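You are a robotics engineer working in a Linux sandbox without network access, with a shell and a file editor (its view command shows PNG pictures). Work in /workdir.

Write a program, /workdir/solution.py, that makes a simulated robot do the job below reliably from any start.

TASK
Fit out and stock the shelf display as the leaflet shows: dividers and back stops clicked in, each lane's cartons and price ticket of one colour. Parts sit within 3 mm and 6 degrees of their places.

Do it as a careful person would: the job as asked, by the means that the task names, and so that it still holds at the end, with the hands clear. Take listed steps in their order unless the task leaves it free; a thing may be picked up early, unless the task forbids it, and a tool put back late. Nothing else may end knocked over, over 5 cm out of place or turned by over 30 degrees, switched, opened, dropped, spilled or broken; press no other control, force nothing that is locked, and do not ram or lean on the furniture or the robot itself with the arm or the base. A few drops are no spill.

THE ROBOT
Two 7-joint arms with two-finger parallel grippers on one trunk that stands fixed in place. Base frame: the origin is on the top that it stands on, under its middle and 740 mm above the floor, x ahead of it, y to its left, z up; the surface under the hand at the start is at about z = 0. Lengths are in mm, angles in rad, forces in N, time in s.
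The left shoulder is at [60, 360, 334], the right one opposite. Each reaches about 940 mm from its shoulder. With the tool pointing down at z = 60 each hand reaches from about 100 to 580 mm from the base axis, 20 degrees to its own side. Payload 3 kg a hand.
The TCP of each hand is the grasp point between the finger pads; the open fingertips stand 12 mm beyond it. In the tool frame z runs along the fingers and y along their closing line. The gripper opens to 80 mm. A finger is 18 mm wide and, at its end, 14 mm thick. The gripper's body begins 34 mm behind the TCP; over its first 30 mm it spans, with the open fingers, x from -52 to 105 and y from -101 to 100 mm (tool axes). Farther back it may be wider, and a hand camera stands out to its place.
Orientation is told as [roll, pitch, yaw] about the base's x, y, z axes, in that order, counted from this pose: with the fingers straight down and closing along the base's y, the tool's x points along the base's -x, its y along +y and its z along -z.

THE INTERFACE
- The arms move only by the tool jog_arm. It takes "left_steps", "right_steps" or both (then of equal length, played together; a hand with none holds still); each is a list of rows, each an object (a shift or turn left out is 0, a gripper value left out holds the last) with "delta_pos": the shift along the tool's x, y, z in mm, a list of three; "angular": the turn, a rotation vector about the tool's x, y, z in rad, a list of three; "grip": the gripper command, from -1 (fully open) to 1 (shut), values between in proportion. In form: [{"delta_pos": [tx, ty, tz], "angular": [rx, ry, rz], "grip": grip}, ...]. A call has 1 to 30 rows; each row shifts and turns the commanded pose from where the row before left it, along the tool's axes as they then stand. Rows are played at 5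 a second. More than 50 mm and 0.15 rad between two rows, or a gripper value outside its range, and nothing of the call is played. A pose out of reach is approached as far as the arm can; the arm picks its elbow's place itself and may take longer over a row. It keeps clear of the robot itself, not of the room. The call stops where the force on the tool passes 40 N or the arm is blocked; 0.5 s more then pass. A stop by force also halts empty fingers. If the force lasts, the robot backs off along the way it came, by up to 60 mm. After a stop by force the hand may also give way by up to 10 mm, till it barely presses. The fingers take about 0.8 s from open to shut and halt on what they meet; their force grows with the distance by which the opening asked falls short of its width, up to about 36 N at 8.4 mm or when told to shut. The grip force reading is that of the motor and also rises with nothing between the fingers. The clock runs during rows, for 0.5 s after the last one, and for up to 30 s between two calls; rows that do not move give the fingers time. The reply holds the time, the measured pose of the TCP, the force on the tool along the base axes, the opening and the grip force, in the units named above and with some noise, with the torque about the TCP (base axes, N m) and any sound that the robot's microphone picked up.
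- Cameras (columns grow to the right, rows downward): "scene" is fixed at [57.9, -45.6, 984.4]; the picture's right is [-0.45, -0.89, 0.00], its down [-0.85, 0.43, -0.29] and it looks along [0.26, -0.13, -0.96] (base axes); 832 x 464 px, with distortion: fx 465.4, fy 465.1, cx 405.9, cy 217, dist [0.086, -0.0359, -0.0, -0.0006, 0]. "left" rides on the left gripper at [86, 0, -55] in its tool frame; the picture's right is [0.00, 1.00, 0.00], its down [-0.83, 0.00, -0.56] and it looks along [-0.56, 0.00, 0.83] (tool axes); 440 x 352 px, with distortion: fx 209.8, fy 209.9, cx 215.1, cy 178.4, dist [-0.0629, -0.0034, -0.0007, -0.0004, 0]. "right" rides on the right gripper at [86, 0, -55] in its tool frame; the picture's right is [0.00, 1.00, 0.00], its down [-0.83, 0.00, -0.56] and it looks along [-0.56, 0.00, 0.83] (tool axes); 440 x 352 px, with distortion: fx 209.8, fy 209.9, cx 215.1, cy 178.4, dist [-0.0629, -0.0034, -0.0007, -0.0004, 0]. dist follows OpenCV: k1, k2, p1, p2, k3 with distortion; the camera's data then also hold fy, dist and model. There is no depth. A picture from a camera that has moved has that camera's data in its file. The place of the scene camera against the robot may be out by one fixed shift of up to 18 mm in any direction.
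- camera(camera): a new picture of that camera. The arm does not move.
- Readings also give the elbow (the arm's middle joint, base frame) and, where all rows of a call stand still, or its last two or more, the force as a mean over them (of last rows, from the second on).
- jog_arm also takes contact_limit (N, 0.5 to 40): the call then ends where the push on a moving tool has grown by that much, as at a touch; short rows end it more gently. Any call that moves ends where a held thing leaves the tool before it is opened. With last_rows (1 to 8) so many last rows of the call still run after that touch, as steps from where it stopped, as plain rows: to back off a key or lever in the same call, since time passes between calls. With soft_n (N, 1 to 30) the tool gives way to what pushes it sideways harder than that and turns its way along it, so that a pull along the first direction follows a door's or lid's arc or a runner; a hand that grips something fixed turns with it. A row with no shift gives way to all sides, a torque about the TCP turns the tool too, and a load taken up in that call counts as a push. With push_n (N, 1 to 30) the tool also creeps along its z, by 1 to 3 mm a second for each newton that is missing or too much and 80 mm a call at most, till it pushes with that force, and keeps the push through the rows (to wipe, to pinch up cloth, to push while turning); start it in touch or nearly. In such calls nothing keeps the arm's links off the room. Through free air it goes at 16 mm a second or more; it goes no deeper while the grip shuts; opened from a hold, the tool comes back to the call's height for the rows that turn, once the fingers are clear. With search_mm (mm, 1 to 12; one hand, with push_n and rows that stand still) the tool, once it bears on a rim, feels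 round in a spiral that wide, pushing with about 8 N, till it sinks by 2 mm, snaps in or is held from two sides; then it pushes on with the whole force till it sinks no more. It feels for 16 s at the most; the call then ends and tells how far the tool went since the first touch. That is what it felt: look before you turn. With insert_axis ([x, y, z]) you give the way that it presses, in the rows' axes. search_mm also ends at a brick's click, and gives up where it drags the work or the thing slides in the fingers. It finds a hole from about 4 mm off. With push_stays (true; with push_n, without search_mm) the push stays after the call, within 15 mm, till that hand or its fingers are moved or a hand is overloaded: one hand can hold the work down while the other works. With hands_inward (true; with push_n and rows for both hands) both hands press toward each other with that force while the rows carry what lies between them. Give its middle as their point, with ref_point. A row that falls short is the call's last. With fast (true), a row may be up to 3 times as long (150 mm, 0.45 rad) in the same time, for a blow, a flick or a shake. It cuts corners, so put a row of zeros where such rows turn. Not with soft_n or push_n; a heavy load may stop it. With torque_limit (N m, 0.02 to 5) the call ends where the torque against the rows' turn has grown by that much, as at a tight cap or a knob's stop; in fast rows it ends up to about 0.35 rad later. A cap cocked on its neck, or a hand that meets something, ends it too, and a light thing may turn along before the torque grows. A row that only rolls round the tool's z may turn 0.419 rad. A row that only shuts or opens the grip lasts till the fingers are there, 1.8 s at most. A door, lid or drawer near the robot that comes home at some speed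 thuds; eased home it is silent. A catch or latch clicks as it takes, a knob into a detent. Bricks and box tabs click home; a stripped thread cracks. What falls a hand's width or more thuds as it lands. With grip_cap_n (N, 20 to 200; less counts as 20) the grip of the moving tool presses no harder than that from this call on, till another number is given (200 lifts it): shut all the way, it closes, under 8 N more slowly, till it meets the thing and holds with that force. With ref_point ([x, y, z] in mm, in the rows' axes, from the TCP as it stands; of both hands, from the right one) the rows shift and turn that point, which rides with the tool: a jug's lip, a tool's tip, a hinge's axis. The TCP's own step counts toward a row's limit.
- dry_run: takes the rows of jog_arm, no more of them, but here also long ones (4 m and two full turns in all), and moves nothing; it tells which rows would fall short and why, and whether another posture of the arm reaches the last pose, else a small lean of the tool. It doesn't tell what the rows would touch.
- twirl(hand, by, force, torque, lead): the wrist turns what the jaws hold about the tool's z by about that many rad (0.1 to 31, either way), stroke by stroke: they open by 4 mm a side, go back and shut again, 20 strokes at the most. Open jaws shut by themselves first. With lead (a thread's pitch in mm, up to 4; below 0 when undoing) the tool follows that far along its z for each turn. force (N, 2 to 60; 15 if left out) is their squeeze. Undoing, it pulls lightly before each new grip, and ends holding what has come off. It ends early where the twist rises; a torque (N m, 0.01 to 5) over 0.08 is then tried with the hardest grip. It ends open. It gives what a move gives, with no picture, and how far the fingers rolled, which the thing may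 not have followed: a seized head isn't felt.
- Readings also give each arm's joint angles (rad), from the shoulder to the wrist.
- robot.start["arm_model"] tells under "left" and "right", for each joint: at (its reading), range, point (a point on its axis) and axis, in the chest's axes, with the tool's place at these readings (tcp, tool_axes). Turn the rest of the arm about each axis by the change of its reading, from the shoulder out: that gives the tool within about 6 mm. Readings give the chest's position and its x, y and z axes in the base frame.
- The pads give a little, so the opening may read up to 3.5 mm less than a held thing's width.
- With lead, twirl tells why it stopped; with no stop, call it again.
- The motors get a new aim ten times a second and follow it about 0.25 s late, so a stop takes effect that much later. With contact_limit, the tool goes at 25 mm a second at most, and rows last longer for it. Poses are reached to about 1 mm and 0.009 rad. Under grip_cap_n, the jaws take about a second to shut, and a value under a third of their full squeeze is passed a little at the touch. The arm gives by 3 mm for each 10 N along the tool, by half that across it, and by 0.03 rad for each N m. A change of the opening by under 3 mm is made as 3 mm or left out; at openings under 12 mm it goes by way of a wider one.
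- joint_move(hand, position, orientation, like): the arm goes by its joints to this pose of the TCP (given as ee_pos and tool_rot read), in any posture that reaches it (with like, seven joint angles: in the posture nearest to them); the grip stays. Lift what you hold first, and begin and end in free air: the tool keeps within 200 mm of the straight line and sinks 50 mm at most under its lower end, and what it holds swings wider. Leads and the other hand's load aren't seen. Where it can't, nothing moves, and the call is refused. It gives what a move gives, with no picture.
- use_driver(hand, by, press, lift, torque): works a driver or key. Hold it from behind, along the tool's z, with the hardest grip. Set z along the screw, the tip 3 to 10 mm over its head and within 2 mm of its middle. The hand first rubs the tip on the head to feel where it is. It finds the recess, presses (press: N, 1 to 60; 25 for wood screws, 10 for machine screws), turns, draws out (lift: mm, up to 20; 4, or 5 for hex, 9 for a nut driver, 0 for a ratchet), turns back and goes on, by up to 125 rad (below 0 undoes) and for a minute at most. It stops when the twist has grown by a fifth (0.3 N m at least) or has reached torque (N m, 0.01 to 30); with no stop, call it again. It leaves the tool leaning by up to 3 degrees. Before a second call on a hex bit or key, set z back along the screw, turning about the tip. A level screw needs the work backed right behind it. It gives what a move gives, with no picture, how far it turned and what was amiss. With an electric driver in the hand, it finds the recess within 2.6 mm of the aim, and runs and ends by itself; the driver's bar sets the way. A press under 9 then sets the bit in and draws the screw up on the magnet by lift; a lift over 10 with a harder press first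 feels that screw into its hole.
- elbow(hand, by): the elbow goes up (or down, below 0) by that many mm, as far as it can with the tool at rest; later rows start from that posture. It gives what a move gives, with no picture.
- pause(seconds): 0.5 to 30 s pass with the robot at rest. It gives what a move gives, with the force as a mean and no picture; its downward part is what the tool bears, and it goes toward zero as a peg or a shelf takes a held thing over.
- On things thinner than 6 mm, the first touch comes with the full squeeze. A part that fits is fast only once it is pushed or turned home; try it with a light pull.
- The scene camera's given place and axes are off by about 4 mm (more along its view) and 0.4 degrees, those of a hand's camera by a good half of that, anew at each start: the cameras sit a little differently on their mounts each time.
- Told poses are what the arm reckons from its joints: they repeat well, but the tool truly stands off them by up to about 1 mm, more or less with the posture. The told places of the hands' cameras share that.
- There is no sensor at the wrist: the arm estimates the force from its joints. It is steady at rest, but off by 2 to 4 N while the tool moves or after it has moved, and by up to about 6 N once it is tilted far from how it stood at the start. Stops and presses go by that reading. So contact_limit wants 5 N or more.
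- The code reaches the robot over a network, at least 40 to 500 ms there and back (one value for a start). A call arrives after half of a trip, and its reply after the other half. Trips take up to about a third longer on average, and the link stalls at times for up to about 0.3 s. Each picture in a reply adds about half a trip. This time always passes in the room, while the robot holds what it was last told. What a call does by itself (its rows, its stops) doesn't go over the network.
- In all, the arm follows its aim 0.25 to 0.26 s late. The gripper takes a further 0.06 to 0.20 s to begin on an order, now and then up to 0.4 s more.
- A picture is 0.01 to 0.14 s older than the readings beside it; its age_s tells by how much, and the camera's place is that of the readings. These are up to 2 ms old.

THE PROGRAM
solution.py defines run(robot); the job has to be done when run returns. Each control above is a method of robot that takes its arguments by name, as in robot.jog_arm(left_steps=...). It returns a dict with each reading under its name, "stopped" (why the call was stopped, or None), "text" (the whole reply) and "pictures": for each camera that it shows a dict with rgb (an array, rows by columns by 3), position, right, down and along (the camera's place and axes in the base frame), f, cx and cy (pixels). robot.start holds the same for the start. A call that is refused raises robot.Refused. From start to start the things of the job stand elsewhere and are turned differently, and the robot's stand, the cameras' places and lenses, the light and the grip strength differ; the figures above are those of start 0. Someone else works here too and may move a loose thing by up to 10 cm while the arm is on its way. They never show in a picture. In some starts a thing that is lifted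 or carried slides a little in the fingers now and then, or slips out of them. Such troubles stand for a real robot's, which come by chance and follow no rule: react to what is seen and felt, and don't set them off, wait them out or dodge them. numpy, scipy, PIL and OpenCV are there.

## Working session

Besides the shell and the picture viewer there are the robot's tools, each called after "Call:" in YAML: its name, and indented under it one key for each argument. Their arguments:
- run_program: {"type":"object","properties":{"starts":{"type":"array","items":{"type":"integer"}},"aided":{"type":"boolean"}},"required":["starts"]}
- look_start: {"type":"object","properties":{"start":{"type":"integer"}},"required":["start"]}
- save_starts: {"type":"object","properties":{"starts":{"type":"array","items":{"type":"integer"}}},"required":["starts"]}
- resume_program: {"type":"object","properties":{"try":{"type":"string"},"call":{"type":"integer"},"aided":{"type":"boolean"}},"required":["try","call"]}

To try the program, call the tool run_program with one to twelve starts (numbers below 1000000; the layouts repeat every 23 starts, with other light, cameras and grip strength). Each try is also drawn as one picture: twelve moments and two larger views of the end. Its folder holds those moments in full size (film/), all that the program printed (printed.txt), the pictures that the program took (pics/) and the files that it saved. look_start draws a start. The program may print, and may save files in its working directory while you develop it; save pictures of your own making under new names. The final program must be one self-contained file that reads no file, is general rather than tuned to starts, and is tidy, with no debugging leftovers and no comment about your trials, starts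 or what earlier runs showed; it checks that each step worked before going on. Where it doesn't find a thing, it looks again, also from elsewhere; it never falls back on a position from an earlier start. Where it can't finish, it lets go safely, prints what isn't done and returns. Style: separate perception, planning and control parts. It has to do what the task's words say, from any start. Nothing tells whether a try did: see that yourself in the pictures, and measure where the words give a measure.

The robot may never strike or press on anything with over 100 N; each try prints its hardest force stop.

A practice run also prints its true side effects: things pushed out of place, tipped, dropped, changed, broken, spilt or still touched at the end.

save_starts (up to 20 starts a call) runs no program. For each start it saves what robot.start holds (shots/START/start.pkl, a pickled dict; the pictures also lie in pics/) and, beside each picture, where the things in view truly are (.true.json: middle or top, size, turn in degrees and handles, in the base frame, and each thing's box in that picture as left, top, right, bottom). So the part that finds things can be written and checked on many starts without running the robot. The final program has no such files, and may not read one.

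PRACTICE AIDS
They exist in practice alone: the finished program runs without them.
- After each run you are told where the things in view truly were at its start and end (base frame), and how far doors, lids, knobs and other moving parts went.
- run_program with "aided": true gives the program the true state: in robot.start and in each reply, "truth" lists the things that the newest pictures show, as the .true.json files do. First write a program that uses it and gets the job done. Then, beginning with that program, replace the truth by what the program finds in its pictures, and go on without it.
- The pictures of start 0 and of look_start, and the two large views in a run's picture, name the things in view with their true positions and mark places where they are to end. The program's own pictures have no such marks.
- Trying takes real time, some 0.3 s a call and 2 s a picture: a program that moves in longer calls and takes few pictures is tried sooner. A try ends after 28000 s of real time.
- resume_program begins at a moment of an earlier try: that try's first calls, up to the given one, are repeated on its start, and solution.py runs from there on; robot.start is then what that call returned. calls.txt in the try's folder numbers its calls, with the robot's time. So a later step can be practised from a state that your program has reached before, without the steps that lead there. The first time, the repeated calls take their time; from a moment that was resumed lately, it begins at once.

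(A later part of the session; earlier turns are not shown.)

```bash
cd /workdir; cat src/g_routes.py src/l_job.py
```

```text
# =============================================================================
# PLANNING: from where a part is to its place, by way of regrasps if need be
# =============================================================================

USUAL_COST = 1.3  # of an access
REGRASP_COST = 4.0
MISHAP_COST = 2.0
STAND_OFF = 70.0  # how far a hand stands back from the other before and after a handover


@dataclass
class Handover:
    """Where a part is passed on in the air, with the postures of the giving hand and of the one that stands off."""
    where: np.ndarray
    giver: np.ndarray
    taker: np.ndarray
    cost: float


@dataclass
class Carry:
    """A part's way from one station to another: in one grasp, or from hand to hand."""
    cost: float
    source: Station
    take: Access
    target: Station
    leave: Access
    handover: Handover = None


@dataclass
class Hold:
    """A part in a hand: its pose in the tool's frame, the grasp in which it was taken, and where it is to go."""
    part: Part
    hand: str
    pose: np.ndarray
    grasp: Grasp
    target: Station
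    tries: int = 0
    misses: int = 0

    def has_slid(self):
        return apart(inverse(self.pose), self.grasp.tool)[0] > 3.0

    def boxes(self):
        return self.part.kind.boxes.at(self.pose)

    def true_grasp(self):
        return Grasp(inverse(self.pose), self.grasp.width, self.grasp.cost, self.grasp.firm)


def cheapest(trials, limit=np.inf):
    """Each trial yields rising costs and at last its plan; the cheapest goes on, and those far on are favoured."""
    queue = [(0.0, 0, k, trial) for k, trial in enumerate(trials)]
    while queue:
        _, stage, k, trial = heapq.heappop(queue)
        found = next(trial, np.inf)
        if not isinstance(found, float):
            return found
        if found < limit:
            heapq.heappush(queue, (found - 0.25 * stage, stage + 1, k, trial))
    return None


def accesses(cost, ends):
    """A trial of the accesses (station, hand, grasp, taking), quick checks first; returns the cost and the accesses."""
    costs, found = [USUAL_COST] * len(ends), []
    yield cost + sum(costs)
    for k, (station, hand, grasp, taking) in enumerate(ends):
        costs[k] = float(station.least_cost(hand, grasp, taking))
        yield cost + sum(costs)
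    for k, (station, hand, grasp, _) in enumerate(ends):
        found.append(station.access(hand, grasp))
        costs[k] = float(found[-1].cost) if found[-1] else np.inf
        yield cost + sum(costs)
    return cost + sum(costs), found


def mishap_cost(part, hand, grasp):
    """What has gone wrong with a part counts against that hand, and most against grasps like the one that it used."""
    return float(sum(MISHAP_COST * count * (0.3 + 0.7 * (apart(grasp.tool, used.tool)[1] < 0.3))
                     for (side, used), count in part.mishaps.items() if side == hand and count))


def direct_trial(source, target, hand, grasp, backward):
    order = -1 if backward else 1
    ends = [(source, hand, grasp, True), (target, hand, grasp, False)]
    cost = grasp.cost + target.cost + mishap_cost(source.part, hand, grasp)
    cost, found = yield from accesses(cost, ends[::order])
    take, leave = found[::order]
    yield Carry(cost, source, take, target, leave)


def backed(tool, distance):
    return tool @ pose(-distance * Z)


@functools.cache
def handover_room(given, taken):
    """The least gap between two hands that pass a part on in these grasps."""
    giver, taker = (hand_boxes(grasp.width + 14) for grasp in (given, taken))
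    return min(min(giver.at(given.tool).gap(taker.at(backed(taken.tool, back))),
                   giver.at(backed(given.tool, back)).gap(taker.at(taken.tool))) for back in (0, 15, 35, STAND_OFF))


def find_handover(place, kind, hand, given, taken):
    """A handover from `hand` to the other, low over the bench, with both tools slanting down toward the part."""
    obstacles = place.room(TALLEST_PART)
    ahead, toward = given.tool[:3, 2], taken.tool[:3, 2]
    across = unit(ahead - toward) * (1 if hand == "right" else -1)
    up = -unit(ahead + toward)
    level = np.array([np.cross(across, up), across, up])
    hands = Boxes.joined(hand_boxes(grasp.width + 14).at(grasp.tool) for grasp in (given, taken)) + kind.boxes
    found = []
    for (x, y), yaw, tilt in itertools.product(((400, 0), (400, -120), (330, -50)), (0, 0.5, -0.5), (0, 0.4, -0.4)):
        where = pose((x, y, 0), rot_z(yaw) @ rot_y(tilt) @ level)
        where = shifted(where, (TALLEST_PART + HEADROOM + 10 - hands.at(where).corners()[..., 2].min()) * Z)
        giving, taking = where @ given.tool, where @ taken.tool
        if hands.at(where).gap(obstacles) < 25:
            continue
        givers, first = Space(hand, obstacles, PARKED).rated_postures([backed(giving, STAND_OFF), giving], margin=15)
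        if len(givers):
            takers, second = Space(other_hand(hand), obstacles, givers[0]).rated_postures(
                spaced([taking, backed(taking, STAND_OFF)], 35), near_work=True, margin=15)
            if len(takers):
                found.append(Handover(where, givers[0], takers[0], first[0] + second[0]))
                if found[-1].cost < 2:
                    break
    return min(found, key=lambda handover: handover.cost, default=None)


def passed_trial(place, source, target, hand, given, taken):
    ends = [(source, hand, given, True), (target, other_hand(hand), taken, False)]
    cost = REGRASP_COST + given.cost + taken.cost + target.cost + mishap_cost(source.part, hand, given)
    cost, (take, leave) = yield from accesses(cost + 1.0, ends)
    handover = handover_room(given, taken) > 6 and find_handover(place, source.part.kind, hand, given, taken)
    if handover:
        yield cost + handover.cost / 2 - 1.0
        yield Carry(cost + handover.cost / 2 - 1.0, source, take, target, leave, handover)


def best_carry(place, source, targets, limit=np.inf, backward=False):
    """The cheapest carry to any of the targets. A part that lies may go from hand to hand, which sets it upright."""
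    grasps = [grasp for grasp in GRASPS[source.part.kind] if (source.where @ grasp.tool)[2, 2] < -0.45]
    trials = [direct_trial(source, target, hand, grasp, backward) for target in targets for grasp in grasps
              for hand in HANDS]
    if not is_upright(source.where):
        upright = [grasp for grasp in GRASPS[source.part.kind] if grasp.firm and grasp.cost < 1.2]
        trials += [passed_trial(place, source, target, hand, given, taken) for target in targets for given in grasps
                   for taken in upright if is_upright(target.where) and given.tool[:3, 2] @ taken.tool[:3, 2] < 0.3
                   for hand in HANDS]
    return cheapest(trials, limit)


def best_access(station, taking, limit=np.inf):
    def trial(hand, grasp):
        _, (access,) = yield from accesses(grasp.cost, [(station, hand, grasp, taking)])
        yield access

    return cheapest((trial(hand, grasp) for grasp in GRASPS[station.part.kind] for hand in HANDS), limit)


def is_vacant(place, part, where):
    """Whether no other loose part stands where this one would."""
    others = Boxes.joined(other.boxes() for other in place.parts if other is not part and not other.seat)
    return part.kind.boxes.at(where).gap(others) > 0


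def seat_stations(place, part, seat):
    return [Station(place, part, place.base @ seat.pose @ like, 0.3 * k, seat, part.kind.rim)
            for k, like in enumerate(part.kind.likenesses) if is_vacant(place, part, place.base @ seat.pose)]


def bench_spots(place, part, count, away=()):
    """Free spots on the bench with the most room round them, preferring those that both hands reach."""
    spots = grid_of(np.arange(160, place.ahead - 110, 15.0), np.arange(place.right + 120, place.left(), 15.0), [8.0])
    around = place.room()[1:] + place.things([part], fine=False) + FOOT_ROOM
    room = around.distance(spots).min(-1) - part.kind.size[:2].max() / 2
    reach = np.array([np.linalg.norm((spots - SHOULDER[hand])[:, :2], axis=1) for hand in HANDS])
    awkward = (np.maximum(reach - 680, 0) + np.maximum(290 - reach, 0)).clip(0, 150).sum(0)
    merit = np.where(room > 20, np.minimum(room, 70) - 0.3 * awkward, -np.inf)
    for point in away:
        merit[np.linalg.norm((spots - point)[:, :2], axis=1) < 170] = -np.inf
    found = []
    while len(found) < count and merit.max(initial=-np.inf) > -np.inf:
        found.append(spots[merit.argmax(), :2])
        merit[np.linalg.norm(spots[:, :2] - found[-1], axis=1) < 100] = -np.inf
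    return found


def bench_stations(place, part, rest, count, away=()):
    """Spots on the bench for a part that rests on one of its faces."""
    rest = shifted(rest, -apply(rest, part.kind.middle) * (1, 1, 0))
    return [Station(place, part, flat_pose(*spot, yaw) @ rest) for spot in bench_spots(place, part, count, away)
            for yaw in np.arange(0, 2 * np.pi / len(part.kind.likenesses), np.pi / 4)]


def resting_stations(place, part):
    """Where a part can wait between two carries."""
    kind = part.kind
    lying = [] if is_upright(part.pose) else bench_stations(place, part, kind.rest_of(part.pose), 2)
    if kind in (CARTON, STOP):
        return lying + bench_stations(place, part, np.eye(4), 4)
    clips = [Station(place, part, where @ stand @ like, 1.0, rim=CLIP_HEIGHT) for holder, where in place.holders()
             for held, stand in holder.poses() if held.size[:2].min() == kind.size[:2].min() for like in kind.likenesses]
    slots = [Station(place, part, place.base @ seat.pose @ like, rim=TICKET.rim) for seat in place.open_seats(SEATS)
             if kind in (FENCE, TICKET) and seat.kind is TICKET for like in kind.likenesses]
    return lying + [station for station in clips + slots if is_vacant(place, part, station.where)
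                    and (part not in place.parts or misplacement(kind, station.where, part.pose)[0] > 10)]


def waypoints(place, part, targets, limit=np.inf):
    """Ever more resting stations from which a part gets on to the targets: in one carry, then in two."""
    waiting, ends = resting_stations(place, part), list(targets)
    for _ in range(2):
        onward = [(rest, best_carry(place, rest, ends, limit - REGRASP_COST - 2, backward=True)) for rest in waiting]
        waiting = [rest for rest, carry in onward if not carry]
        for rest, carry in onward:
            if carry:
                rest.cost += REGRASP_COST + carry.cost
                ends.append(rest)
        yield ends[len(targets):]


def route(place, part, seat, limit=np.inf):
    """The first carry of a part's cheapest way to its seat, with the cost of the whole way; None if there is none."""
    source, targets = Station(place, part, part.pose), seat_stations(place, part, seat)
    best = best_carry(place, source, targets, limit)
    limit = best.cost if best else limit
    if limit > REGRASP_COST + 5 and best_access(source, True) and any(best_access(end, False) for end in targets):
        for rests in waypoints(place, part, targets, limit):
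            best = best_carry(place, source, rests, limit) or best
            if best:
                break
    return best


# =============================================================================
# THE JOB
# =============================================================================

MOST_SETBACKS = 10  # for each of the leaflet's steps
MOST_DRAGS = 4


class Job:
    def __init__(self, robot):
        self.rig, self.place = Rig(robot), Workplace()
        self.arms, self.watch = Arms(self.rig, self.place), Watch(self.place)
        self.handler = Handler(self.arms, self.watch)
        self.first_views = [self.rig.view(hand, robot.start["pictures"][hand]) for hand in HANDS]
        self.drags = 0

    def run(self):
        self.survey()
        self.assemble()

    def assemble(self):
        for _ in range(2):
            for k, step in enumerate(STEPS):
                self.fill(step, [seat for later in STEPS[k + 1:] for seat in later])
            self.inspect()
            if not self.place.open_seats(SEATS):
                break
        for hand in HANDS:
            self.arms.park(hand)
        for seat in self.place.open_seats(SEATS):
            print(f"Not done: the {seat.kind.name} at {seat.pose[:2, 3]} on the base.")

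    def survey(self):
        rig, place, views = self.rig, self.place, self.first_views
        self._calibrate(views, {view.hand: rough_mount(view, rig.told_mount[view.hand]) for view in views}, [])
        place.note_walls(views)
        for hand in HANDS:
            self.arms.rise(hand, TALLEST + 50)
        for first, last in ((950, 190), (1080, 310)):
            views += self.arms.sweep(place.right + np.linspace(first, last, 4))
            place.note_walls(views)
            missing = place.read_survey(views)
            if not missing:
                break
        self._calibrate(views, rig.mount, place.marks())
        place.read_survey(views)

    def _calibrate(self, views, mounts, marks):
        self.rig.mount = calibrate(views, mounts, marks, self.place.things() if marks else Boxes())
        for view in views:
            view.mount_at(self.rig.mount[view.hand])

    def fill(self, step, later_seats):
        place, setbacks, rescuing = self.place, 0, True
        for _ in range(6 * len(step) + MOST_SETBACKS):
            seats = place.open_seats(step)
            if self.arms.hold:
                way = way_to_leave(place, self.arms.hold) if self.arms.hold.tries < 10 else None
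                done = self.attempt(self.handler.leave, *way) if way else self.attempt(self.handler.let_go)
            elif not seats or setbacks >= MOST_SETBACKS:
                return
            elif self.drags < MOST_DRAGS and (drag := base_drag(place)):
                self.drags += 1
                done = self.attempt(self.handler.drag, *drag)
            else:
                carry = rescuing and early_carry(place, seats, later_seats)
                rescuing = bool(carry)
                carry = carry or next_carry(place, seats)
                if carry is None:
                    return
                done = self.attempt(self.handler.carry, carry)
            setbacks += not done

    def attempt(self, action, *arguments):
        """Tries an action; after a setback the hands draw back and the cameras look again."""
        try:
            action(*arguments)
            return True
        except Setback as setback:
            print(setback)
            point = setback.point
        for _ in range(3):
            try:
                self.handler.check_hold()
                self.handler.withdraw()
                if point is not None:
                    self.look_again(point)
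                break
            except Setback as setback:
                print(setback)
                point = point if setback.point is None else setback.point
        return False

    def look_again(self, point):
        place, point = self.place, np.array([*point[:2], 30.0])
        views = self.arms.look_round(point, 290, (0.0, 2.1, -2.1))
        self.watch.update(views, point)
        if place.lost:
            views += self.arms.sweep(place.right + np.linspace(950, 190, 4))
            self.watch.update(views, point)

    def inspect(self):
        self.look_again(self.place.base[:3, 3])


def run(robot):
    Job(robot).run()
```

```bash
cd /workdir; cat src/k_handler.py src/e_zwatch.py
```

```text
# =============================================================================
# CONTROL: taking, passing on and leaving parts
# =============================================================================

TOUCH = 8.0  # N
GENTLE_GRIP, FULL_GRIP = 20, 200
LONGEST_SLIDE = 24.0  # by which a part may sit higher in the fingers than it seems to


class Handler:
    """Handles the parts, looking before each step and checking after it."""

    def __init__(self, arms, watch):
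        self.arms, self.watch, self.rig, self.place = arms, watch, arms.rig, arms.place
        self.way_down = {}
        self.alarms = 0

    def carry(self, carry):
        part, take = carry.source.part, carry.take
        self._grip(carry.source, take, functools.partial(self._locate, part))
        held = squared(inverse(self.rig.tool(take.hand)) @ part.pose, take.grasp)
        self.arms.hold = Hold(part, take.hand, held, take.grasp, carry.target)
        self.place.parts.remove(part)
        self._lift()
        if carry.handover:
            self._pass_on(carry.handover, carry.leave)
        self.leave(carry.target, carry.leave)

    def drag(self, carry, poses):
        """Slides the base through the poses."""
        def locate(views, doubt):
            return self._locate_base(views[-1], doubt) @ carry.source.on_base

        hand, start = carry.take.hand, poses[0]
        self._grip(carry.source, carry.take, locate)
        grip = inverse(start) @ self.rig.aim[hand]
        self.rig.jog(hand, *[where @ grip for where in poses[1:]], step=3)
        self.rig.jog(hand, rest=3, soft_n=3)
        self.place.move_base(self.rig.tool(hand) @ inverse(grip))
        self.rig.set_fingers(hand, carry.leave.opening)
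        self.way_down[hand] = carry.leave.tools
        self.withdraw()
        self._locate_base(self.arms.look(hand), 8.0)

    def leave(self, station, access):
        """Puts the held part down, or into its socket or clip."""
        hold, hand = self.arms.hold, access.hand
        hold.tries += 1
        self._arrive(access)
        where = self._look_to_leave(station, 6.0)
        if np.any(np.array(apart(where @ inverse(hold.pose), access.tools[-1])) > (3.0, 0.04)):
            raise Setback(f"the {hold.part.name} needs another way down")
        tools = moved_along(access.tools, where @ inverse(hold.pose))
        upper, lower = cut_at_hover(tools, hand_boxes(hold.grasp.width) + hold.boxes(), self.place.things(), 6.5)
        self._come_down(hand, upper)
        where = self._look_to_leave(station, 2.5)
        tools = moved_along(upper[-1:] + lower, where @ inverse(hold.pose))
        if not self._insert(tools, station):
            hold.misses += 1
            hold.part.mishaps[hand, hold.grasp] += 1
            raise Setback(f"the {hold.part.name} did not go home")
        self.rig.set_fingers(hand, max(access.opening, self.rig.opening(hand) + 3.3))
        self.arms.hold = None
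        self.place.note(hold.part, shifted(where, (station.where[2, 3] - where[2, 3]) * Z), station.seat)
        self.withdraw(upper[-1][2, 3])
        self._check_left(hold.part, self.arms.look(hand))
        self.withdraw()
        self.alarms = 0

    def let_go(self):
        """Lowers the held part till it touches something, and lets go of it."""
        hold, start = self.arms.hold, self.rig.aim[self.arms.hold.hand]
        self.way_down[hold.hand] = [start]
        self.rig.jog(hold.hand, shifted(start, -self.arms.load().corners()[..., 2].min() * Z), step=5, contact_limit=TOUCH)
        self.rig.set_fingers(hold.hand, hold.grasp.width + 2 * TAKING_PLAY)
        self._drop_hold("had to be let go")

    def withdraw(self, height=np.inf):
        """Takes each hand back up the way it came, at first straight up; it stays below `height` if that is given."""
        for hand, tools in list(self.way_down.items()):
            here = self.rig.aim[hand]
            above = [tool for tool in tools[::-1] if here[2, 3] + 2 < tool[2, 3] <= height + 0.1]
            if above:
                first = shifted(here, min(above[0][2, 3] - here[2, 3], 25) * Z)
                self.rig.jog(hand, first, step=5, contact_limit=25)
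                self.rig.jog(hand, *above)
            if height == np.inf:
                del self.way_down[hand]

    def check_hold(self):
        """Notes it if the held part has slipped out."""
        hold = self.arms.hold
        if hold and not self._is_gripping(hold.hand, hold.grasp):
            self._drop_hold("slipped out of the fingers")

    def _drop_hold(self, why):
        hold, self.arms.hold = self.arms.hold, None
        hold.part.pose = self.rig.tool(hold.hand) @ hold.pose
        self.place.lose(hold.part)
        raise Setback(f"the {hold.part.name} {why}", hold.part.middle())

    def _is_gripping(self, hand, grasp):
        return max(grasp.width - 4.0, 1.0) < self.rig.opening(hand) < grasp.width + 2.5

    def _arrive(self, access):
        hand = access.hand
        self.arms.park(other_hand(hand))
        effort = np.linalg.norm((access.joints - self.rig.joints(hand)) * JOINT_SWEEP, axis=1) / 4000
        self.arms.go(hand, access.joints[np.argmin(access.costs + effort)])

    def _come_down(self, hand, tools):
        self.way_down[hand] = tools
        if not self.rig.jog(hand, *tools[1:], step=5, contact_limit=1.5 * TOUCH):
            raise Setback(f"the {hand} hand was stopped on its way down", self.rig.tool(hand)[:3, 3])

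    def _lower(self, hand, tools):
        """Follows the poses in short stages that make up for the arm's lag; tells whether nothing was touched."""
        return all(self.rig.jog(hand, self.rig.corrected(hand, tool), step=4, contact_limit=TOUCH)
                   for tool in spaced(tools, 14))

    def _locate(self, part, views, doubt):
        """A part's pose by all these pictures, if the newest still shows it there."""
        if self.watch.locate(part, views[-1:], doubt).is_below(0.28):
            raise Setback(f"the {part.name} is not seen where it was", part.middle())
        part.pose = self.watch.locate(part, views, doubt).pose
        return part.pose

    def _locate_base(self, view, doubt):
        where = self.watch.locate_base([view], doubt)
        if where is None:
            raise Setback("the base is not seen where it was", self.place.base[:3, 3])
        return where

    def _check_surroundings(self, view, where):
        """Asks for a new look if something near the work has moved, but not over and over for the same step."""
        spots = self.watch.surprises(view, where[:3, 3]) if self.alarms < 2 else []
        if spots:
            self.alarms += 1
            raise Setback("something has moved", spots[0])

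    def _grip(self, station, access, locate):
        """Goes down to a thing, locating it on the way, and shuts the fingers on it."""
        hand, part = access.hand, station.part
        self.rig.set_fingers(hand, access.opening, grip_cap_n=GENTLE_GRIP if part.kind in (CARTON, TICKET) else FULL_GRIP)
        part.mishaps[hand, access.grasp] += 1
        self._arrive(access)
        views = [self.arms.look(hand)]
        goal = locate(views, 5.0) @ access.grasp.tool
        self._check_surroundings(views[0], station.where)
        if np.any(np.array(apart(goal, access.tools[-1])) > (4.0, 0.08)):
            raise Setback(f"the {part.name} needs another grasp")
        upper, lower = cut_at_hover(moved_along(access.tools, goal), hand_boxes(access.opening), self.place.things(), 8.5)
        self._come_down(hand, upper)
        views.append(self.arms.look(hand))
        goal = locate(views, 3.0) @ access.grasp.tool
        self._check_surroundings(views[1], station.where)
        self._lower(hand, moved_along(upper[-1:] + lower, goal))
        reached = apart(self.rig.tool(hand), goal)[0] < 3.5
        if reached:
            self.rig.set_fingers(hand, 0)
        if not (reached and self._is_gripping(hand, access.grasp)):
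            self.rig.set_fingers(hand, access.opening)
            raise Setback(f"the fingers missed the {part.name}", part.middle())
        part.mishaps[hand, access.grasp] -= 1

    def _lift(self):
        hold = self.arms.hold
        free = self.rig.jog(hold.hand, shifted(self.rig.aim[hold.hand], 12 * Z), step=3, contact_limit=2 * TOUCH)
        self.check_hold()
        if not free:
            self.rig.set_fingers(hold.hand, hold.grasp.width + 2 * TAKING_PLAY)
            self.arms.hold = None
            self.place.note(hold.part, hold.part.pose)
            hold.part.mishaps[hold.hand, hold.grasp] += 1
            raise Setback(f"the {hold.part.name} does not come free", hold.part.middle())
        self.withdraw()
        self.check_hold()

    def _pass_on(self, handover, access):
        hold, grasp = self.arms.hold, access.grasp
        giver, taker = hold.hand, access.hand
        self.arms.go(giver, handover.giver)
        self.check_hold()
        hold.pose = self.watch.locate_held(hold.part, hold.pose, self.rig.look(giver), 0.18)
        if handover_room(hold.true_grasp(), grasp) < 3:
            raise Setback(f"the {hold.part.name} cannot be passed on as it is held")
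        self.rig.set_fingers(taker, grasp.width + 14, grip_cap_n=GENTLE_GRIP)
        self.arms.go(taker, handover.taker)
        stand_off = self.rig.aim[taker]
        where = self.rig.tool(giver) @ hold.pose
        for back in (STAND_OFF, 28):
            self.rig.jog(taker, backed(where @ grasp.tool, back), step=4, contact_limit=TOUCH)
            giving = hand_boxes(hold.grasp.width).at(self.rig.tool(giver))
            where = self.watch.locate_offered(hold.part, where, self.rig.look(taker), giving)
        reached = self._lower(taker, [backed(where @ grasp.tool, back) for back in (28, 0)])
        if reached:
            self.rig.set_fingers(taker, 0, grip_cap_n=GENTLE_GRIP if hold.part.kind in (CARTON, TICKET) else FULL_GRIP)
        if not (reached and self._is_gripping(taker, grasp)):
            self.rig.set_fingers(taker, grasp.width + 14)
            self.rig.jog(taker, stand_off, step=5)
            hold.part.mishaps[giver, hold.grasp] += 1
            raise Setback(f"the {taker} hand missed the {hold.part.name}")
        self.rig.set_fingers(giver, hold.grasp.width + 14)
        self.arms.hold = Hold(hold.part, taker, squared(inverse(self.rig.tool(taker)) @ where, grasp), grasp, hold.target)
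        self.rig.jog(giver, backed(self.rig.aim[giver], STAND_OFF), step=5, contact_limit=2 * TOUCH)
        self.check_hold()

    def _look_to_leave(self, station, doubt):
        """Where a picture shows the held part's place; how the part is held is measured anew."""
        hold = self.arms.hold
        self.check_hold()
        view = self.rig.look(hold.hand)
        hold.pose = self.watch.locate_held(hold.part, hold.pose, view, 0.08 if hold.misses else 0.18)
        view = view.without(self.arms.load().grown(1.0))
        where = station.where if station.on_base is None else self._locate_base(view, doubt) @ station.on_base
        self._check_surroundings(view, where)
        return where

    def _insert(self, tools, station):
        """Lowers the held part along the tool poses till it bears, and presses it home; tells whether it got there."""
        hold, goal, rim, snaps = self.arms.hold, tools[-1], station.rim, self.rig.snaps
        hand, clicks = hold.hand, bool(station.seat) and hold.part.kind.clicks

        def height():
            return self.rig.tool(hand)[2, 3] - goal[2, 3]

        over = [shifted(goal, (rim + lift) * Z) for lift in (4.5, 1.5)]
        if self._lower(hand, [tool for tool in tools if tool[2, 3] > over[0][2, 3]] + over):
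            self.rig.jog(hand, self.rig.corrected(hand, shifted(goal, -LONGEST_SLIDE * Z)), step=2, contact_limit=TOUCH)
        is_in = not hold.has_slid() and abs(height()) < rim - 2.5
        for force in (10, 18, 28) if clicks else (8, 10) if rim else ():
            if self.rig.snaps > snaps if clicks else is_in and height() < 1.3:
                break
            if height() < rim + 8:
                is_in |= self.rig.press(hand, force, search=not is_in)
                is_in |= not hold.has_slid() and abs(height()) < rim - 2.5
        self.check_hold()
        if clicks:
            return self.rig.snaps > snaps or is_in and abs(height()) < 0.7
        return is_in if rim else height() < 3.5

    def _check_left(self, part, view):
        """Makes sure that a part has stayed where it was put."""
        found = self.watch.review(part, [view])
        if found.is_below(0.22) or found.is_above(0.4) and has_strayed(part, found.pose):
            raise Setback(f"the {part.name} is not seen to stand as it was put", part.middle())


def squared(held, grasp):
    """A part's pose in the tool's frame once the pads have turned it square and centred it."""
    k = np.abs(held[1, :3]).argmax()
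    sine = np.cross(held[:3, k] * np.sign(held[1, k]), Y)
    held = pose(turn=rot_of(unit(sine) * np.arcsin(np.linalg.norm(sine)))) @ held
    return shifted(held, -apply(held, grasp.tool[:3, 3])[1] * Y)


def moved_along(tools, goal):
    """The tool poses, all shifted and turned on the spot as the last one is to reach the goal."""
    shift, turn = goal[:3, 3] - tools[-1][:3, 3], goal[:3, :3] @ tools[-1][:3, :3].T
    return [pose(tool[:3, 3] + shift, turn @ tool[:3, :3]) for tool in tools]


def cut_at_hover(tools, body, things, room):
    """A way down in two parts, cut where the body first comes within `room` of the things."""
    for k, ends in enumerate(zip(tools, tools[1:]), 1):
        chain = spaced(ends, 3)
        for hover, tool in zip(chain, chain[1:]):
            if body.at(tool).gap(things) < room:
                return tools[:k] + [hover], tools[k:]
    return tools, tools[-1:]


# =============================================================================
# PERCEPTION: keeping up with what moves
# =============================================================================

ENOUGH_EDGES = 30
FOUND = 0.15  # the least score of a part that is found anew
NEIGHBOURHOOD = 150.0
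FREE_STANDING = [(STOP, "purple")] + [(CARTON, colour) for colour in LANE_COLOURS]


@dataclass
class Sighting(Fit):
    """A part's fit, and how well the colours bear it out; that is 0 for pale parts."""
    tint: float

    def is_above(self, match):
        return self.seen >= ENOUGH_EDGES and self.match >= match

    def is_below(self, match):
        return self.seen >= ENOUGH_EDGES and self.match < match

    def is_gone(self):
        return self.is_below(0.25) and self.tint <= 0


class Watch:
    """Keeps what is known of the workplace in step with new pictures."""

    def __init__(self, place):
        self.place = place

    def locate(self, part, views, doubt, free=False):
        """Fits a part near its known pose; one that does not stand squarely, or is `free`, may also tilt."""
        kind, where, others = part.kind, part.pose, self.place.things([part])
        doubts = (doubt, doubt, 2 * doubt / kind.size[:2].max(), min(doubt, 4.0), *[min(doubt / 35, 0.12)] * 2)
        count = 6 if free or where[2, 2] < 0.99999 else 3
        for _ in range(4 if count == 6 else 1):
            found = fit(part.edges, kind.boxes, where, views, doubts[:count], ALL_MOVES[:count], others)
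            where, is_steady = found.pose, not differ(kind, where, found.pose, 1.0, 0.03)
            if is_steady:
                break
        tint = 0.0 if part.colour == "white" else agreement(views, kind, part.colour, where, others)
        return Sighting(where if free else self._settled(kind, where), found.match, found.seen, tint)

    def review(self, part, views):
        """A sighting of a part near where it was put, unless it is seen much better farther off."""
        near, far = self.locate(part, views, 1.5), self.locate(part, views, 5.0, free=True)
        return far if far.is_above(near.match + 0.15) else near

    def _settled(self, kind, where):
        """The pose in which the part rests squarely on what is under it, if that is near."""
        rest, middle = kind.rest_of(where), apply(where, kind.middle)
        square = flat_pose(0, 0, yaw_of(where @ inverse(rest)), self.place.floor_at(middle) or 0.0) @ rest
        square = shifted(square, (middle - apply(square, kind.middle)) * (1, 1, 0))
        return where if differ(kind, where, square, 1.8, 0.06) else square

    def locate_base(self, views, doubt):
        """The base's pose as these pictures give it, its height included; None if they show that it is not there."""
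        place = self.place
        fixed = [part for part in place.parts if part.seat and part.kind.clicks]
        edges = Edges.joined([BASE_EDGES] + [part.edges.at(part.seat.pose) for part in fixed])
        body = Boxes.joined([BASE_BOXES] + [part.kind.boxes.at(part.seat.pose) for part in fixed])
        others = Boxes.joined(part.boxes() for part in place.parts if part not in fixed)
        near, far = (fit(edges, body, place.base, views, (by, by, by / 120, 0.8), LEVEL_MOVES, others) for by in (1.5, doubt))
        found = far if far.match > 1.15 * near.match else near
        if found.seen < 2 * ENOUGH_EDGES:
            return place.base
        if found.match < 0.3:
            return None
        place.move_base(found.pose)
        return found.pose

    def locate_held(self, part, held, view, lead):
        """A part's pose in the tool's frame. It counts as having slid down if that matches better by `lead`."""
        (x, y, z), tcp, where = view.tool[:3, :3].T, view.tool[:3, 3], view.tool @ held
        others = self.place.things()

        def fitted(guess, direction, shift, turn):
            moves = np.array([[*direction, 0, 0, 0], [0, 0, 0, *y], [*np.cross(y, direction), 0, 0, 0], [*y, 0, 0, 0],
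                              [0, 0, 0, *x], [0, 0, 0, *z]])
            doubts = (shift, turn, 0.9, 0.8, 0.012, 0.012)
            return fit(part.edges, part.kind.boxes, guess, [view], doubts, moves, others, tcp)

        still = fitted(where, unit(np.cross(y, apply(where, part.kind.middle) - view.eye)), 1.5, 0.02)
        if still.seen < ENOUGH_EDGES:
            return held
        down = unit(y * y[2] - Z)
        slid = max((fitted(shifted(where, by * down), down, 4.0, 0.15) for by in (3, 10, 17)),
                   key=lambda one: one.match * (one.seen >= ENOUGH_EDGES))
        return inverse(view.tool) @ (slid if slid.match > still.match + lead else still).pose

    def locate_offered(self, part, where, view, giving):
        """The pose of a part that the other hand holds out."""
        return fit(part.edges, part.kind.boxes, where, [view], (3, 3, 0.03, 3, 0.03, 0.03), ALL_MOVES, giving).pose

    def surprises(self, view, point):
        """Spots near a point where a picture misses a free-standing part, or shows one where none is known."""
        place = self.place
        spots = [part.middle() for part in place.parts if (part.kind, part.colour) in FREE_STANDING and not part.seat
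                 and is_near(part.middle(), point) and self.locate(part, [view], 4.0).is_gone()]
        rest = view.without(Boxes.joined(part.boxes() for part in place.parts).grown(6.0))
        fixtures = (LEAFLET_BOXES.at(place.leaflet) + BASE_BULK.at(place.base) + TRUNK + FOOT_ROOM).grown(15.0)
        for _, colour in FREE_STANDING:
            patches = cv2.morphologyEx((rest.votes(colour) > 0.8).astype(np.uint8), cv2.MORPH_OPEN, np.ones((7, 7)))
            _, _, stats, centres = cv2.connectedComponentsWithStats(patches)
            for area, centre in zip(stats[1:, cv2.CC_STAT_AREA], centres[1:]):
                spot = view.at_height(centre, 30.0)
                size = area * (np.linalg.norm(spot - view.eye) / view.focal[0]) ** 2
                if (size > 700 and is_near(spot, point) and place.is_open_ground(spot)
                        and not fixtures.blocks(view.eye, spot[None])[0]):
                    spots.append(spot)
        return spots

    def update(self, views, point):
        """Goes by pictures from several sides of a point: finds the base and the parts there anew."""
        place = self.place
        if self.locate_base(views, 8.0) is None:
            where = find_base(views)
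            if where is not None:
                place.move_base(where)
                place.base_home = place.base
        sightings = {part: self.review(part, views) if part.seat else self.locate(part, views, 6.0)
                     for part in place.parts if is_near(part.middle(), point, 90.0)}
        for part, found in sightings.items():
            if found.is_above(0.45) and (not part.seat or has_strayed(part, found.pose)):
                place.note(part, found.pose)
        doubtful = {part: found for part, found in sightings.items()
                    if found.is_gone() or found.is_below(0.45) and not part.seat and part.colour != "white"}
        unseen = [part for part in place.parts if (part.kind, part.colour) in FREE_STANDING and not part.seat
                  and not (part in sightings and sightings[part].seen >= ENOUGH_EDGES)]
        for part in self._search(views, doubtful, unseen):
            if part in doubtful and doubtful[part].is_gone() and doubtful[part].is_below(0.15):
                place.lose(part)

    def _search(self, views, doubtful, unseen):
        """Looks for lost and doubtful parts wherever no other is known; returns those that were not found."""
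        place, sought = self.place, self.place.lost + list(doubtful) + unseen
        known = Boxes.joined(part.boxes() for part in place.parts if part not in doubtful)
        views = [view.without(known.grown(3.0)) for view in views]
        for kind, colour in dict.fromkeys((part.kind, part.colour) for part in sought):
            for score, where in find_loose(views, kind, colour, kind.rests, place.floor_at, known):
                owners = [part for part in sought if (part.kind, part.colour) == (kind, colour)]
                if not owners or not place.is_open_ground(where[:3, 3]) or kind.boxes.at(where).gap(known) < -3:
                    continue
                part = min(owners, key=lambda one: misplacement(kind, one.pose, where)[0] + 500 * (one in unseen))
                to_beat = 1.3 * doubtful[part].match * doubtful[part].tint if part in doubtful else 0.0
                if score > max(to_beat, FOUND * (1 + (part in unseen))):
                    sought.remove(part)
                    if not part.seat or has_strayed(part, where):
                        place.note(part, where)
        return sought


def is_near(spot, point, more=0.0):
    return np.linalg.norm((spot - point)[:2]) < NEIGHBOURHOOD + more


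def has_strayed(part, where):
    """Whether a part that is seen at this pose has left its place; one that is still in its socket is right."""
    return differ(part.kind, part.pose, where, *((4.2, 0.14) if part.kind.rim else (2.7, 0.09)))


def differ(kind, a, b, distance, angle):
    """Whether two poses of a part lie farther apart than this."""
    return bool(np.any(np.array(misplacement(kind, a, b)) > (distance, angle)))
```

```bash
cd /workdir; cat src/e_finding.py; cat dev/trace.py; cat dev/feas.py
```

```text
# =============================================================================
# PERCEPTION: finding the bench, the kit and the cameras' true places
# =============================================================================

MAP_STEP = 4.0
MAP_POINTS = np.stack(np.meshgrid(np.arange(-120, 900, MAP_STEP), np.arange(-1300, 640, MAP_STEP), [0.0],
                                  indexing="ij"), -1)[:, :, 0]


def from_above(views, colour, z=0.0):
    """For each view a map of the colour on a level plane; NaN where the view does not show it."""
    points = MAP_POINTS + z * Z
    return np.array([np.where(view.shows(points), view.share_at(colour, points), np.nan) for view in views])


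def bench_ends(views):
    """How far the bench's wood is seen to reach ahead and to the right."""
    wood = (np.nan_to_num(from_above(views, "wood")).max(0) > 0.6).astype(np.uint8)
    wood = cv2.morphologyEx(wood, cv2.MORPH_OPEN, np.ones((7, 7), np.uint8))
    _, labels, stats, _ = cv2.connectedComponentsWithStats(wood)
    wood = np.isin(labels, 1 + np.nonzero(stats[1:, cv2.CC_STAT_AREA] > 1500)[0])
    if not wood.any():
        return 0.0, 0.0
    return MAP_POINTS[wood.sum(1) > 25, 0, 0].max(initial=0.0), MAP_POINTS[0, wood.sum(0) > 25, 1].min(initial=0.0)


def rough_mount(view, told):
    """A hand camera's place on its tool, from where a picture shows the finger pads."""
    view.camera, view.depth[:] = view.tool @ told, np.inf
    traces = Traces(view, pad_edges(view.opening).at(view.tool), reach=20)
    trials = grid_of(np.arange(-6.5, 6.6, 0.5), np.arange(-6.5, 6.6, 0.5), np.arange(-9, 11.1, 1.0))
    slope = -traces.sensitivity(view.eye)[:, :3] @ view.camera[:3, :3]
    return told @ pose(trials[traces.merit(trials @ slope.T).argmax()])


def calibrate(views, mounts, marks, others=Boxes(), pads=4.0):
    """The cameras' mounts that make all views agree on the finger pads and on marks given as (edges, pose)."""
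    doubt = np.concatenate([[2.5, 2.5, 3.5, 0.005, 0.005, 0.005]] * 2 + [[3, 3, 0.03]] * len(marks))
    change = np.zeros(len(doubt))

    def mount(hand):
        own = change[6 * HANDS.index(hand):][:6]
        return mounts[hand] @ pose(own[:3], rot_of(own[3:]))

    for spread in (3, 2.5, 2, 1.5, 1.2, 1):
        square, pull = np.diag(1 / doubt ** 2), -change / doubt ** 2
        for view in views:
            view.camera, depth = view.tool @ mount(view.hand), view.depth
            view.depth = np.full_like(depth, np.inf)
            found = [(Traces(view, pad_edges(view.opening).at(view.tool), reach=5), None)]
            view.depth = depth
            for k, (edges, where) in enumerate(marks):
                placed = edges.at(moved(where, change[12 + 3 * k:][:3] @ FLAT_MOVES))
                found.append((Traces(view, placed, others, reach=5), k))
            for traces, k in found:
                slope, first = np.zeros((len(traces), len(doubt))), 6 * HANDS.index(view.hand)
                slope[:, first:first + 6] = -traces.sensitivity(view.eye) @ np.kron(np.eye(2), view.camera[:3, :3])
                offset, strength = traces.nearest(spread)
                weight = robust_weights(offset, strength, spread)
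                if k is None:
                    weight *= pads / sum(other.hand == view.hand for other in views)
                else:
                    slope[:, 12 + 3 * k:15 + 3 * k] = traces.sensitivity(marks[k][1][:3, 3]) @ FLAT_MOVES.T
                    weight *= 40 / (weight.sum() + 80)
                square, pull = square + slope.T @ (slope * weight[:, None]), pull + slope.T @ (weight * offset)
        change += np.linalg.solve(square, pull)
    return {hand: mount(hand) for hand in HANDS}


def best_places(views, inside, around, yaws, z, count=1):
    """The best poses of a flat grey shape; it and the wood round it are given as boxes."""
    maps = from_above(views, "grey", z)
    vote = (np.nansum(2 * maps - 1, 0) / np.maximum(np.isfinite(maps).sum(0), 1)).astype(np.float32)
    cells = np.arange(-60, 61) * MAP_STEP
    cells = grid_of(cells, cells, [0.0]).reshape(len(cells), len(cells), 3)
    scores = []
    for yaw in yaws:
        shape, whole = (boxes.at(flat_pose(0, 0, yaw)).distance(cells).min(-1) <= 0 for boxes in (inside, around))
        rim = whole & ~shape
        scores.append(cv2.filter2D(vote, -1, shape / shape.sum() - rim / rim.sum(), borderType=cv2.BORDER_CONSTANT))
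    scores, found = np.array(scores), []
    for _ in range(count):
        k, i, j = np.unravel_index(scores.argmax(), scores.shape)
        found.append(flat_pose(*MAP_POINTS[i, j, :2], yaws[k]))
        scores[:, max(i - 25, 0):i + 25, max(j - 25, 0):j + 25] = -9
    return found


def find_base(views):
    plate = BASE_BOXES[:1]
    rough = best_places(views, plate, plate.grown(14), np.arange(36) * np.pi / 36, PLATE, 2)
    views = sorted(views, key=lambda view: -view.shows(apply(rough[0], BASE_EDGES.point)).sum())[:5]
    fits = [fit(BASE_EDGES[::4], BASE_BOXES, guess @ turn, views, (8, 8, 0.06))
            for guess in rough for turn in (np.eye(4), HALF_TURN)]
    best = max(fits, key=lambda found: found.match)
    return best.pose if best.match > 0.25 else None


def find_leaflet(views):
    """The leaflet's pose, and the lanes' colours from left to right as its view from above shows them."""
    rough = best_places(views, Boxes.spanning((-210, 210, 0, 24, -1, 1)), Boxes.spanning((-240, 240, -20, 24, -1, 1)),
                        np.linspace(-0.4, 0.4, 21) - np.pi / 2, 0.0, 3)
    left, right, low, high = LEAFLET_PLAN
    lanes = np.array([grid_of(np.linspace(-5, 5, 4) + (left + right) / 2 + 0.35 * PITCH * lane,
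                              low + np.linspace(0.25, 0.55, 6) * (high - low), [0.0]) for lane in (-1, 0, 1)])
    for guess in rough:
        where = fit(LEAFLET_EDGES, Boxes(), guess, views, (14, 14, 0.04)).pose
        points = apply(where @ LEAFLET_SHEET, lanes)
        seen = np.array([view.shows(points) for view in views])
        shares = {colour: (np.array([view.share_at(colour, points) for view in views]) * seen).sum((0, 2))
                  / np.maximum(seen.sum((0, 2)), 1) for colour in LANE_COLOURS}
        for order in itertools.permutations(LANE_COLOURS):
            if min(shares[colour][lane] for lane, colour in enumerate(order)) > 0.25:
                return where, order
    return None, None


def silhouette(view, boxes):
    """The boxes' shape in the picture, with a margin, and the pixel at which it begins."""
    corners = boxes.corners()
    pixels = np.clip(view.pixels(corners).reshape(-1, 2), -150, 600)
    origin = np.floor(pixels.min(0)).astype(int) - 3
    shape = np.zeros(np.ceil(pixels.max(0) - origin + 4).astype(int)[::-1], np.float32)
    for outline in corners:
        view.paint(shape, outline, 1.0, origin)
    return shape, origin


def rough_poses(view, kind, colour, rests, floor_at):
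    """Rough poses at which the kind's silhouette fits the picture's patches of a colour."""
    vote, found, pad = view.votes(colour), [], 400
    _, _, stats, centres = cv2.connectedComponentsWithStats((vote > 0.2).astype(np.uint8))
    vote = np.pad(vote, pad)
    for (_, _, width, height, area), centre in zip(stats[1:], centres[1:]):
        trials, reach = [], min(int(max(width, height) / 2) + 2, 90)
        for rest in rests if area > 40 else ():
            middle = apply(rest, kind.middle)[2]
            floor = floor_at(view.at_height(centre, middle))
            if floor is None:
                continue
            x, y, _ = view.at_height(centre, floor + middle)
            for yaw in np.arange(0, 2 * np.pi / len(kind.likenesses), min(0.262, 8 / kind.size[:2].max())):
                shape, origin = silhouette(view, kind.boxes.at(flat_pose(x, y, yaw, floor) @ rest))
                if area < 0.3 * shape.sum():
                    continue
                rim = 0.7 * (cv2.dilate(shape, np.ones((7, 7), np.uint8)) - shape)
                (left, top), (right, bottom) = origin + pad - reach, origin + pad + reach + shape.shape[::-1]
                score = cv2.matchTemplate(vote[top:bottom, left:right], shape - rim, cv2.TM_CCORR)
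                _, best, _, shift = cv2.minMaxLoc(score / (shape.sum() + rim.sum()))
                spot = view.at_height(centre + shift - reach, floor + middle)
                trials.append((best, flat_pose(*spot[:2], yaw, floor) @ rest))
        found += distinct([trial for trial in trials if trial[0] > 0.4], kind, 12, 0.5)[:3]
    return found


def distinct(rated, kind, distance, angle):
    """The best of the rated poses, leaving out those near a better one."""
    kept = []
    for score, where in sorted(rated, key=lambda entry: -entry[0]):
        if all(np.any(np.array(misplacement(kind, where, other)) > (distance, angle)) for _, other in kept):
            kept.append((score, where))
    return kept


def misplacement(kind, a, b):
    """Distance between the middles of two poses of a part, and the least angle between them."""
    cosine = max((np.trace(a[:3, :3].T @ (b @ like)[:3, :3]) - 1) / 2 for like in kind.likenesses)
    return np.linalg.norm(apply(a, kind.middle) - apply(b, kind.middle)), np.arccos(np.clip(cosine, -1, 1))


def agreement(views, kind, colour, where, others):
    """How well the pictures' colours bear out a part at a pose: from -1 to 1."""
    points, areas = apply(where, kind.skin[0]), kind.skin[1] @ where[:3, :3].T
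    total = weight = 0.0
    for view in views:
        rays = view.eye - points
        sizes = (areas * rays).sum(1) / np.linalg.norm(rays, axis=1) ** 3
        seen = sizes > 0
        seen[seen] = view.shows(points[seen], others + kind.boxes.at(where))
        if seen.any():
            votes = sampled(view.votes(colour), view.pixels(points[seen]))
            total, weight = total + votes @ sizes[seen], weight + np.maximum(np.abs(votes), 0.4) @ sizes[seen]
    return total / max(weight, 1e-3)


def find_loose(views, kind, colour, rests, floor_at, others):
    """Scores and poses of the parts of one kind and colour that the pictures show, the surest first."""
    rough = [entry for view in views for entry in rough_poses(view, kind, colour, rests, floor_at)]
    rated = []
    for _, guess in distinct(rough, kind, 9, 0.3)[:24]:
        if agreement(views, kind, colour, guess, others) > 0.2:
            found = fit(kind.edges[colour], kind.boxes, guess, views, (8, 8, 8 / kind.size[:2].max()), others=others)
            rated.append((found.match * agreement(views, kind, colour, found.pose, others), found.pose))
    kept = []
    for score, where in sorted(rated, key=lambda entry: -entry[0]):
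        if kind.boxes.at(where).gap(Boxes.joined(kind.boxes.at(other) for _, other in kept)) > -2:
            kept.append((score, where))
    return kept


def holder_model(holder):
    edges = Edges.joined(kind.edges[kind.colours[0]].at(where) for kind, where in holder.poses() if kind is not TICKET)
    return edges, Boxes.joined([holder.boxes()] + [kind.boxes.at(where) for kind, where in holder.poses()
                                                   if kind is not FENCE])


def find_holder(holder, guesses, views):
    fits = [fit(*holder_model(holder), guess, views, (6, 6, 0.06)) for guess in guesses]
    best = max(fits, key=lambda found: found.match, default=None)
    return best.pose if best and best.match > 0.3 else None


def ticket_colours(views, poses, others):
    """The colours of the tickets at these poses; there is one of each."""
    face = grid_of(np.linspace(-22, 22, 12), [-1.5, 1.5], np.linspace(12, 30, 7))
    shares = []
    for where in poses:
        points = apply(where, face)
        seen = [view.shows(points, others + TICKET.boxes.at(where)) for view in views]
        shares.append({colour: sum((view.share_at(colour, points) * some).sum() for view, some in zip(views, seen))
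                       for colour in LANE_COLOURS})
    return max(itertools.permutations(LANE_COLOURS),
               key=lambda order: sum(np.sqrt(share[colour]) for share, colour in zip(shares, order)))


# ---- development tracing (not part of the final program) ----
import pickle as _pk
def _P(T): return np.array([*T[:3,3],np.degrees(yaw_of(T)),np.degrees(np.arccos(min(T[2,2],1)))]).round(1)
def _D(T): return np.array([*T[:3,3],*np.degrees(rotvec_of(T[:3,:3]))]).round(1)
_LOG=open('trace.txt','w'); _J=[None]; _STATES={}
def note(*a):
    r=_J[0].rig.robot if _J[0] else None
    print(f"{r.n:4d} {r.last['t']:6.1f}" if r else '',*a,file=_LOG,flush=True)
_KINDS={k.name:k for k in (DIVIDER,STOP,FENCE,CARTON,TICKET,HEADER)}
_TN={'divider':'divider','back stop':'stop','fence':'fence','carton':'carton','ticket':'ticket','header':'header'}
def _truth(part,where,reach=150):
    T=[t for t in (_J[0].rig.robot.truth or []) if _TN.get(part.kind.name,'base') in t['name']]
    m=apply(where,part.kind.middle)
    if not T: return ''
    t=min(T,key=lambda t:np.linalg.norm(np.array(t['centre'])-m)); d=np.array(t['centre'])-m
    if np.linalg.norm(d)>reach: return ''
    dy=(t['yaw']-np.degrees(yaw_of(where))+90)%180-90
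    return f"| true {d.round(1)} dyaw {dy:.0f} tilt {t.get('tilt')}/{np.degrees(np.arccos(min(where[2,2],1))):.0f}"
def _wrap(cls,name,after=None,before=None):
    f=getattr(cls,name)
    def g(self,*a,**k):
        m=before(self,*a,**k) if before else None
        r=f(self,*a,**k)
        if after: after(self,m,r,*a,**k)
        return r
    setattr(cls,name,g)
def _acc(a): return f"{a.hand} c{a.cost:.1f} w{a.grasp.width:.0f} o{a.opening:.1f} tip{apply(a.grasp.tool,(0,0,12)).round(0)} lean{np.degrees(np.arccos(min(1,-a.tools[-1][2,2]))):.0f} n{len(a.tools)} h{a.height:.0f} q{a.joints[0].round(1)}"
def _state():
    j=_J[0]; d=dict(j.place.__dict__)
    for key in('parts','lost'): d[key]=[(p.kind.name,p.colour,p.pose,SEATS.index(p.seat) if p.seat else None) for p in d[key]]
    _STATES[j.rig.robot.n]=dict(place=d,mount=j.rig.mount); _pk.dump(_STATES,open('states.pkl','wb'))
def _carry(self,c,*a):
    _state(); TAG[0]=c.source.part.name
    note(f"CARRY {c.source.part.name} {_P(c.source.where)} -> {_P(c.target.where)} {'seat' if c.target.seat else 'rest'} {'HANDOVER' if c.handover else ''} cost {c.cost:.1f}\n      take {_acc(c.take)}\n      leave {_acc(c.leave)}")
_wrap(Handler,'carry',before=_carry); _wrap(Handler,'drag',before=_carry)
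_wrap(Job,'__init__',after=lambda s,m,r,*a:_J.__setitem__(0,s))
_wrap(Job,'look_again',before=lambda s,p:(_state(),note('LOOK AGAIN',p.round(),[q.name for q in s.place.lost])))
_wrap(Job,'survey',after=lambda s,m,r:note('SURVEYED',s.place.lanes,len(s.place.parts),_P(s.place.base)))
_wrap(Watch,'locate',before=lambda s,p,*a,**k:p.pose,after=lambda s,m,r,p,v,doubt,*a,**k:(doubt!=4.0 or r.is_gone()) and note(f"  locate{doubt:.0f}{'F' if k.get('free') else ''} {p.name} {_P(m)[:2]} {_D(inverse(m)@r.pose)} m{r.match:.2f} n{r.seen} t{r.tint:.1f} v{len(v)}",_truth(p,r.pose)))
_wrap(Watch,'locate_base',before=lambda s,*a:s.place.base,after=lambda s,m,r,*a:note('  base',None if r is None else _D(inverse(m)@r),_LAST[0]))
_wrap(Watch,'locate_held',after=lambda s,m,r,p,h,v,*a:note('  held',_D(r@inverse(h)),_LAST[1:],_truth(p,v.tool@r)))
_wrap(Watch,'locate_offered',after=lambda s,m,r,p,w,*a:note('  offered',_D(inverse(w)@r),_LAST[0],_truth(p,r)))
_wrap(Watch,'update',before=lambda s,*a:{p:(p.pose,p.seat,p in s.place.lost) for p in s.place.parts+s.place.lost},after=lambda s,m,r,*a:[note('  CHANGED',p.name,_P(p.pose),'lost' if p in s.place.lost else 'unseated' if o[1] and not p.seat else '',_truth(p,p.pose)) for p,o in m.items() if (p in s.place.lost)!=o[2] or p.seat is not o[1] or differ(p.kind,p.pose,o[0],3,.1)])
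_wrap(Watch,'surprises',after=lambda s,m,r,*a:r and note('  SURPRISE',np.round(r).tolist()))
_wrap(Handler,'leave',before=lambda s,st,a:s.arms.hold.tries and note('  RELEAVE',_P(st.where),_acc(a)))
_wrap(Setback,'__init__',after=lambda s,m,r,*a:(note('SETBACK',a[0]),_SB.append(a[0])))
_fit=fit; _LAST=['','']
def fit(*a,**k):
    r=_fit(*a,**k); _LAST[:]=[f'm{r.match:.2f} n{r.seen}',*_LAST[1:][-3:],round(float(r.match),2)]; return r
_GOAL=[None]
_wrap(Handler,'_insert',before=lambda s,t,st:_GOAL.__setitem__(0,(t[-1],st)),after=lambda s,m,r,*a:_GOAL.__setitem__(0,None))
def _jog(s,m,r,h,*a,**k):
    st=(s.reply['stopped'] or '').replace('stopped in ','').replace('the force on the tool changed by as much as was asked; the commanded pose now lies on the row\'s line, as far along as the tool got','touch')
    extra=[x for x in s.reply['text'].split('chest axes')[-1].split('\n')[1:] if x.startswith('heard')]
    if _GOAL[0]:
        g,station=_GOAL[0]; e=station.where[:3,:3].T@(s.tool(h)[:3,3]-g[:3,3])
        if e[2]<station.rim+3 or st: note('   ins',e.round(1),s.force(h),{x:y for x,y in k.items() if x in('push_n','search_mm')} or '',st,extra or '')
    elif st or extra: note('   jog',s.tool(h)[:3,3],s.force(h),st,extra or '')
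_wrap(Rig,'jog',after=_jog)
_wrap(Rig,'set_fingers',after=lambda s,m,r,h,o,**k:(o==0 or s.reply['stopped']) and note('  shut',s.opening(h),s.reply[h+'_gripper_force'],s.force(h),s.reply['stopped'] or ''))
_print=print
def print(*a,**k):
    if 'file' in k: return _print(*a,**k)
    if str(a[0]).startswith('Not done'): _LEFT.append(a[0])
    if not isinstance(a[0],Setback): note('PRINT',*a)
_LEFT=[]; _SB=[]
class _Cap(Exception): pass
def _att(s,*a):
    if len(_SB)>_CAP[0]: raise _Cap()
_CAP=[14]
_wrap(Job,'attempt',before=_att)
def restore(job,state):
    d=dict(state['place'])
    for key in('parts','lost'): d[key]=[Part(_KINDS[k],c,T,None if s is None else SEATS[s]) for k,c,T,s in d[key]]
    job.place.__dict__.update(d); job.rig.mount=state['mount']
exec(open('/workdir/dev/load.py').read())
def lean(a): return round(float(np.degrees(np.arccos(min(1,-a.tools[-1][2,2])))))
def fl(a): return ('F' if abs(a.joints[0][4])>1.7 else '')+('*' if len(a.tools)>2 else '')+('_' if a.height<100 else '')+(f"<{lean(a)}" if lean(a) else '')
def desc(c): return c.source.part.kind.name[0]+f"{c.take.cost+c.leave.cost+c.take.grasp.cost:.0f}"+c.take.hand[0]+(c.leave.hand[0] if c.handover else '')+fl(c.take)+'/'+fl(c.leave)
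def do(c):
    p=c.source.part; p.pose=c.target.where; p.seat=c.target.seat
if __name__=='__main__':
  for n in ([int(a) for a in sys.argv[2:]] or list(range(23)))[int(sys.argv[1])::2]:
    W=layout(n); out=[]; t=time.time(); N=0
    d=base_drag(W)
    if d: out.append(f"DRAG {crampedness(W.base):.0f}>{crampedness(d[1][-1]):.0f} {d[0].source.part.name[:6]} {D(inverse(W.base)@d[1][-1])[[0,1,5]].round()}"); W.base=d[1][-1]
    for k,step in enumerate(STEPS):
        for _ in range(4):
            c=early_carry(W,step,[s for st in STEPS[k+1:] for s in st])
            if not c: break
            out.append('[early '+desc(c)+']'); do(c); N+=1
        for _ in range(12):
            seats=[s for s in step if not any(p.seat is s for p in W.parts)]
            if not seats: break
            c=next_carry(W,seats)
            if not c:
                out.append('FAIL '+seats[0].kind.name+str([s.pose[0,3] for s in seats])); W=W.filled(seats); break
            if not c.target.seat: out.append('['+desc(c)+']')
            elif c.cost>5.5: out.append(desc(c))
            do(c); N+=1
    print(n,f'{time.time()-t:.0f}s N{N}',' '.join(out),flush=True)
```

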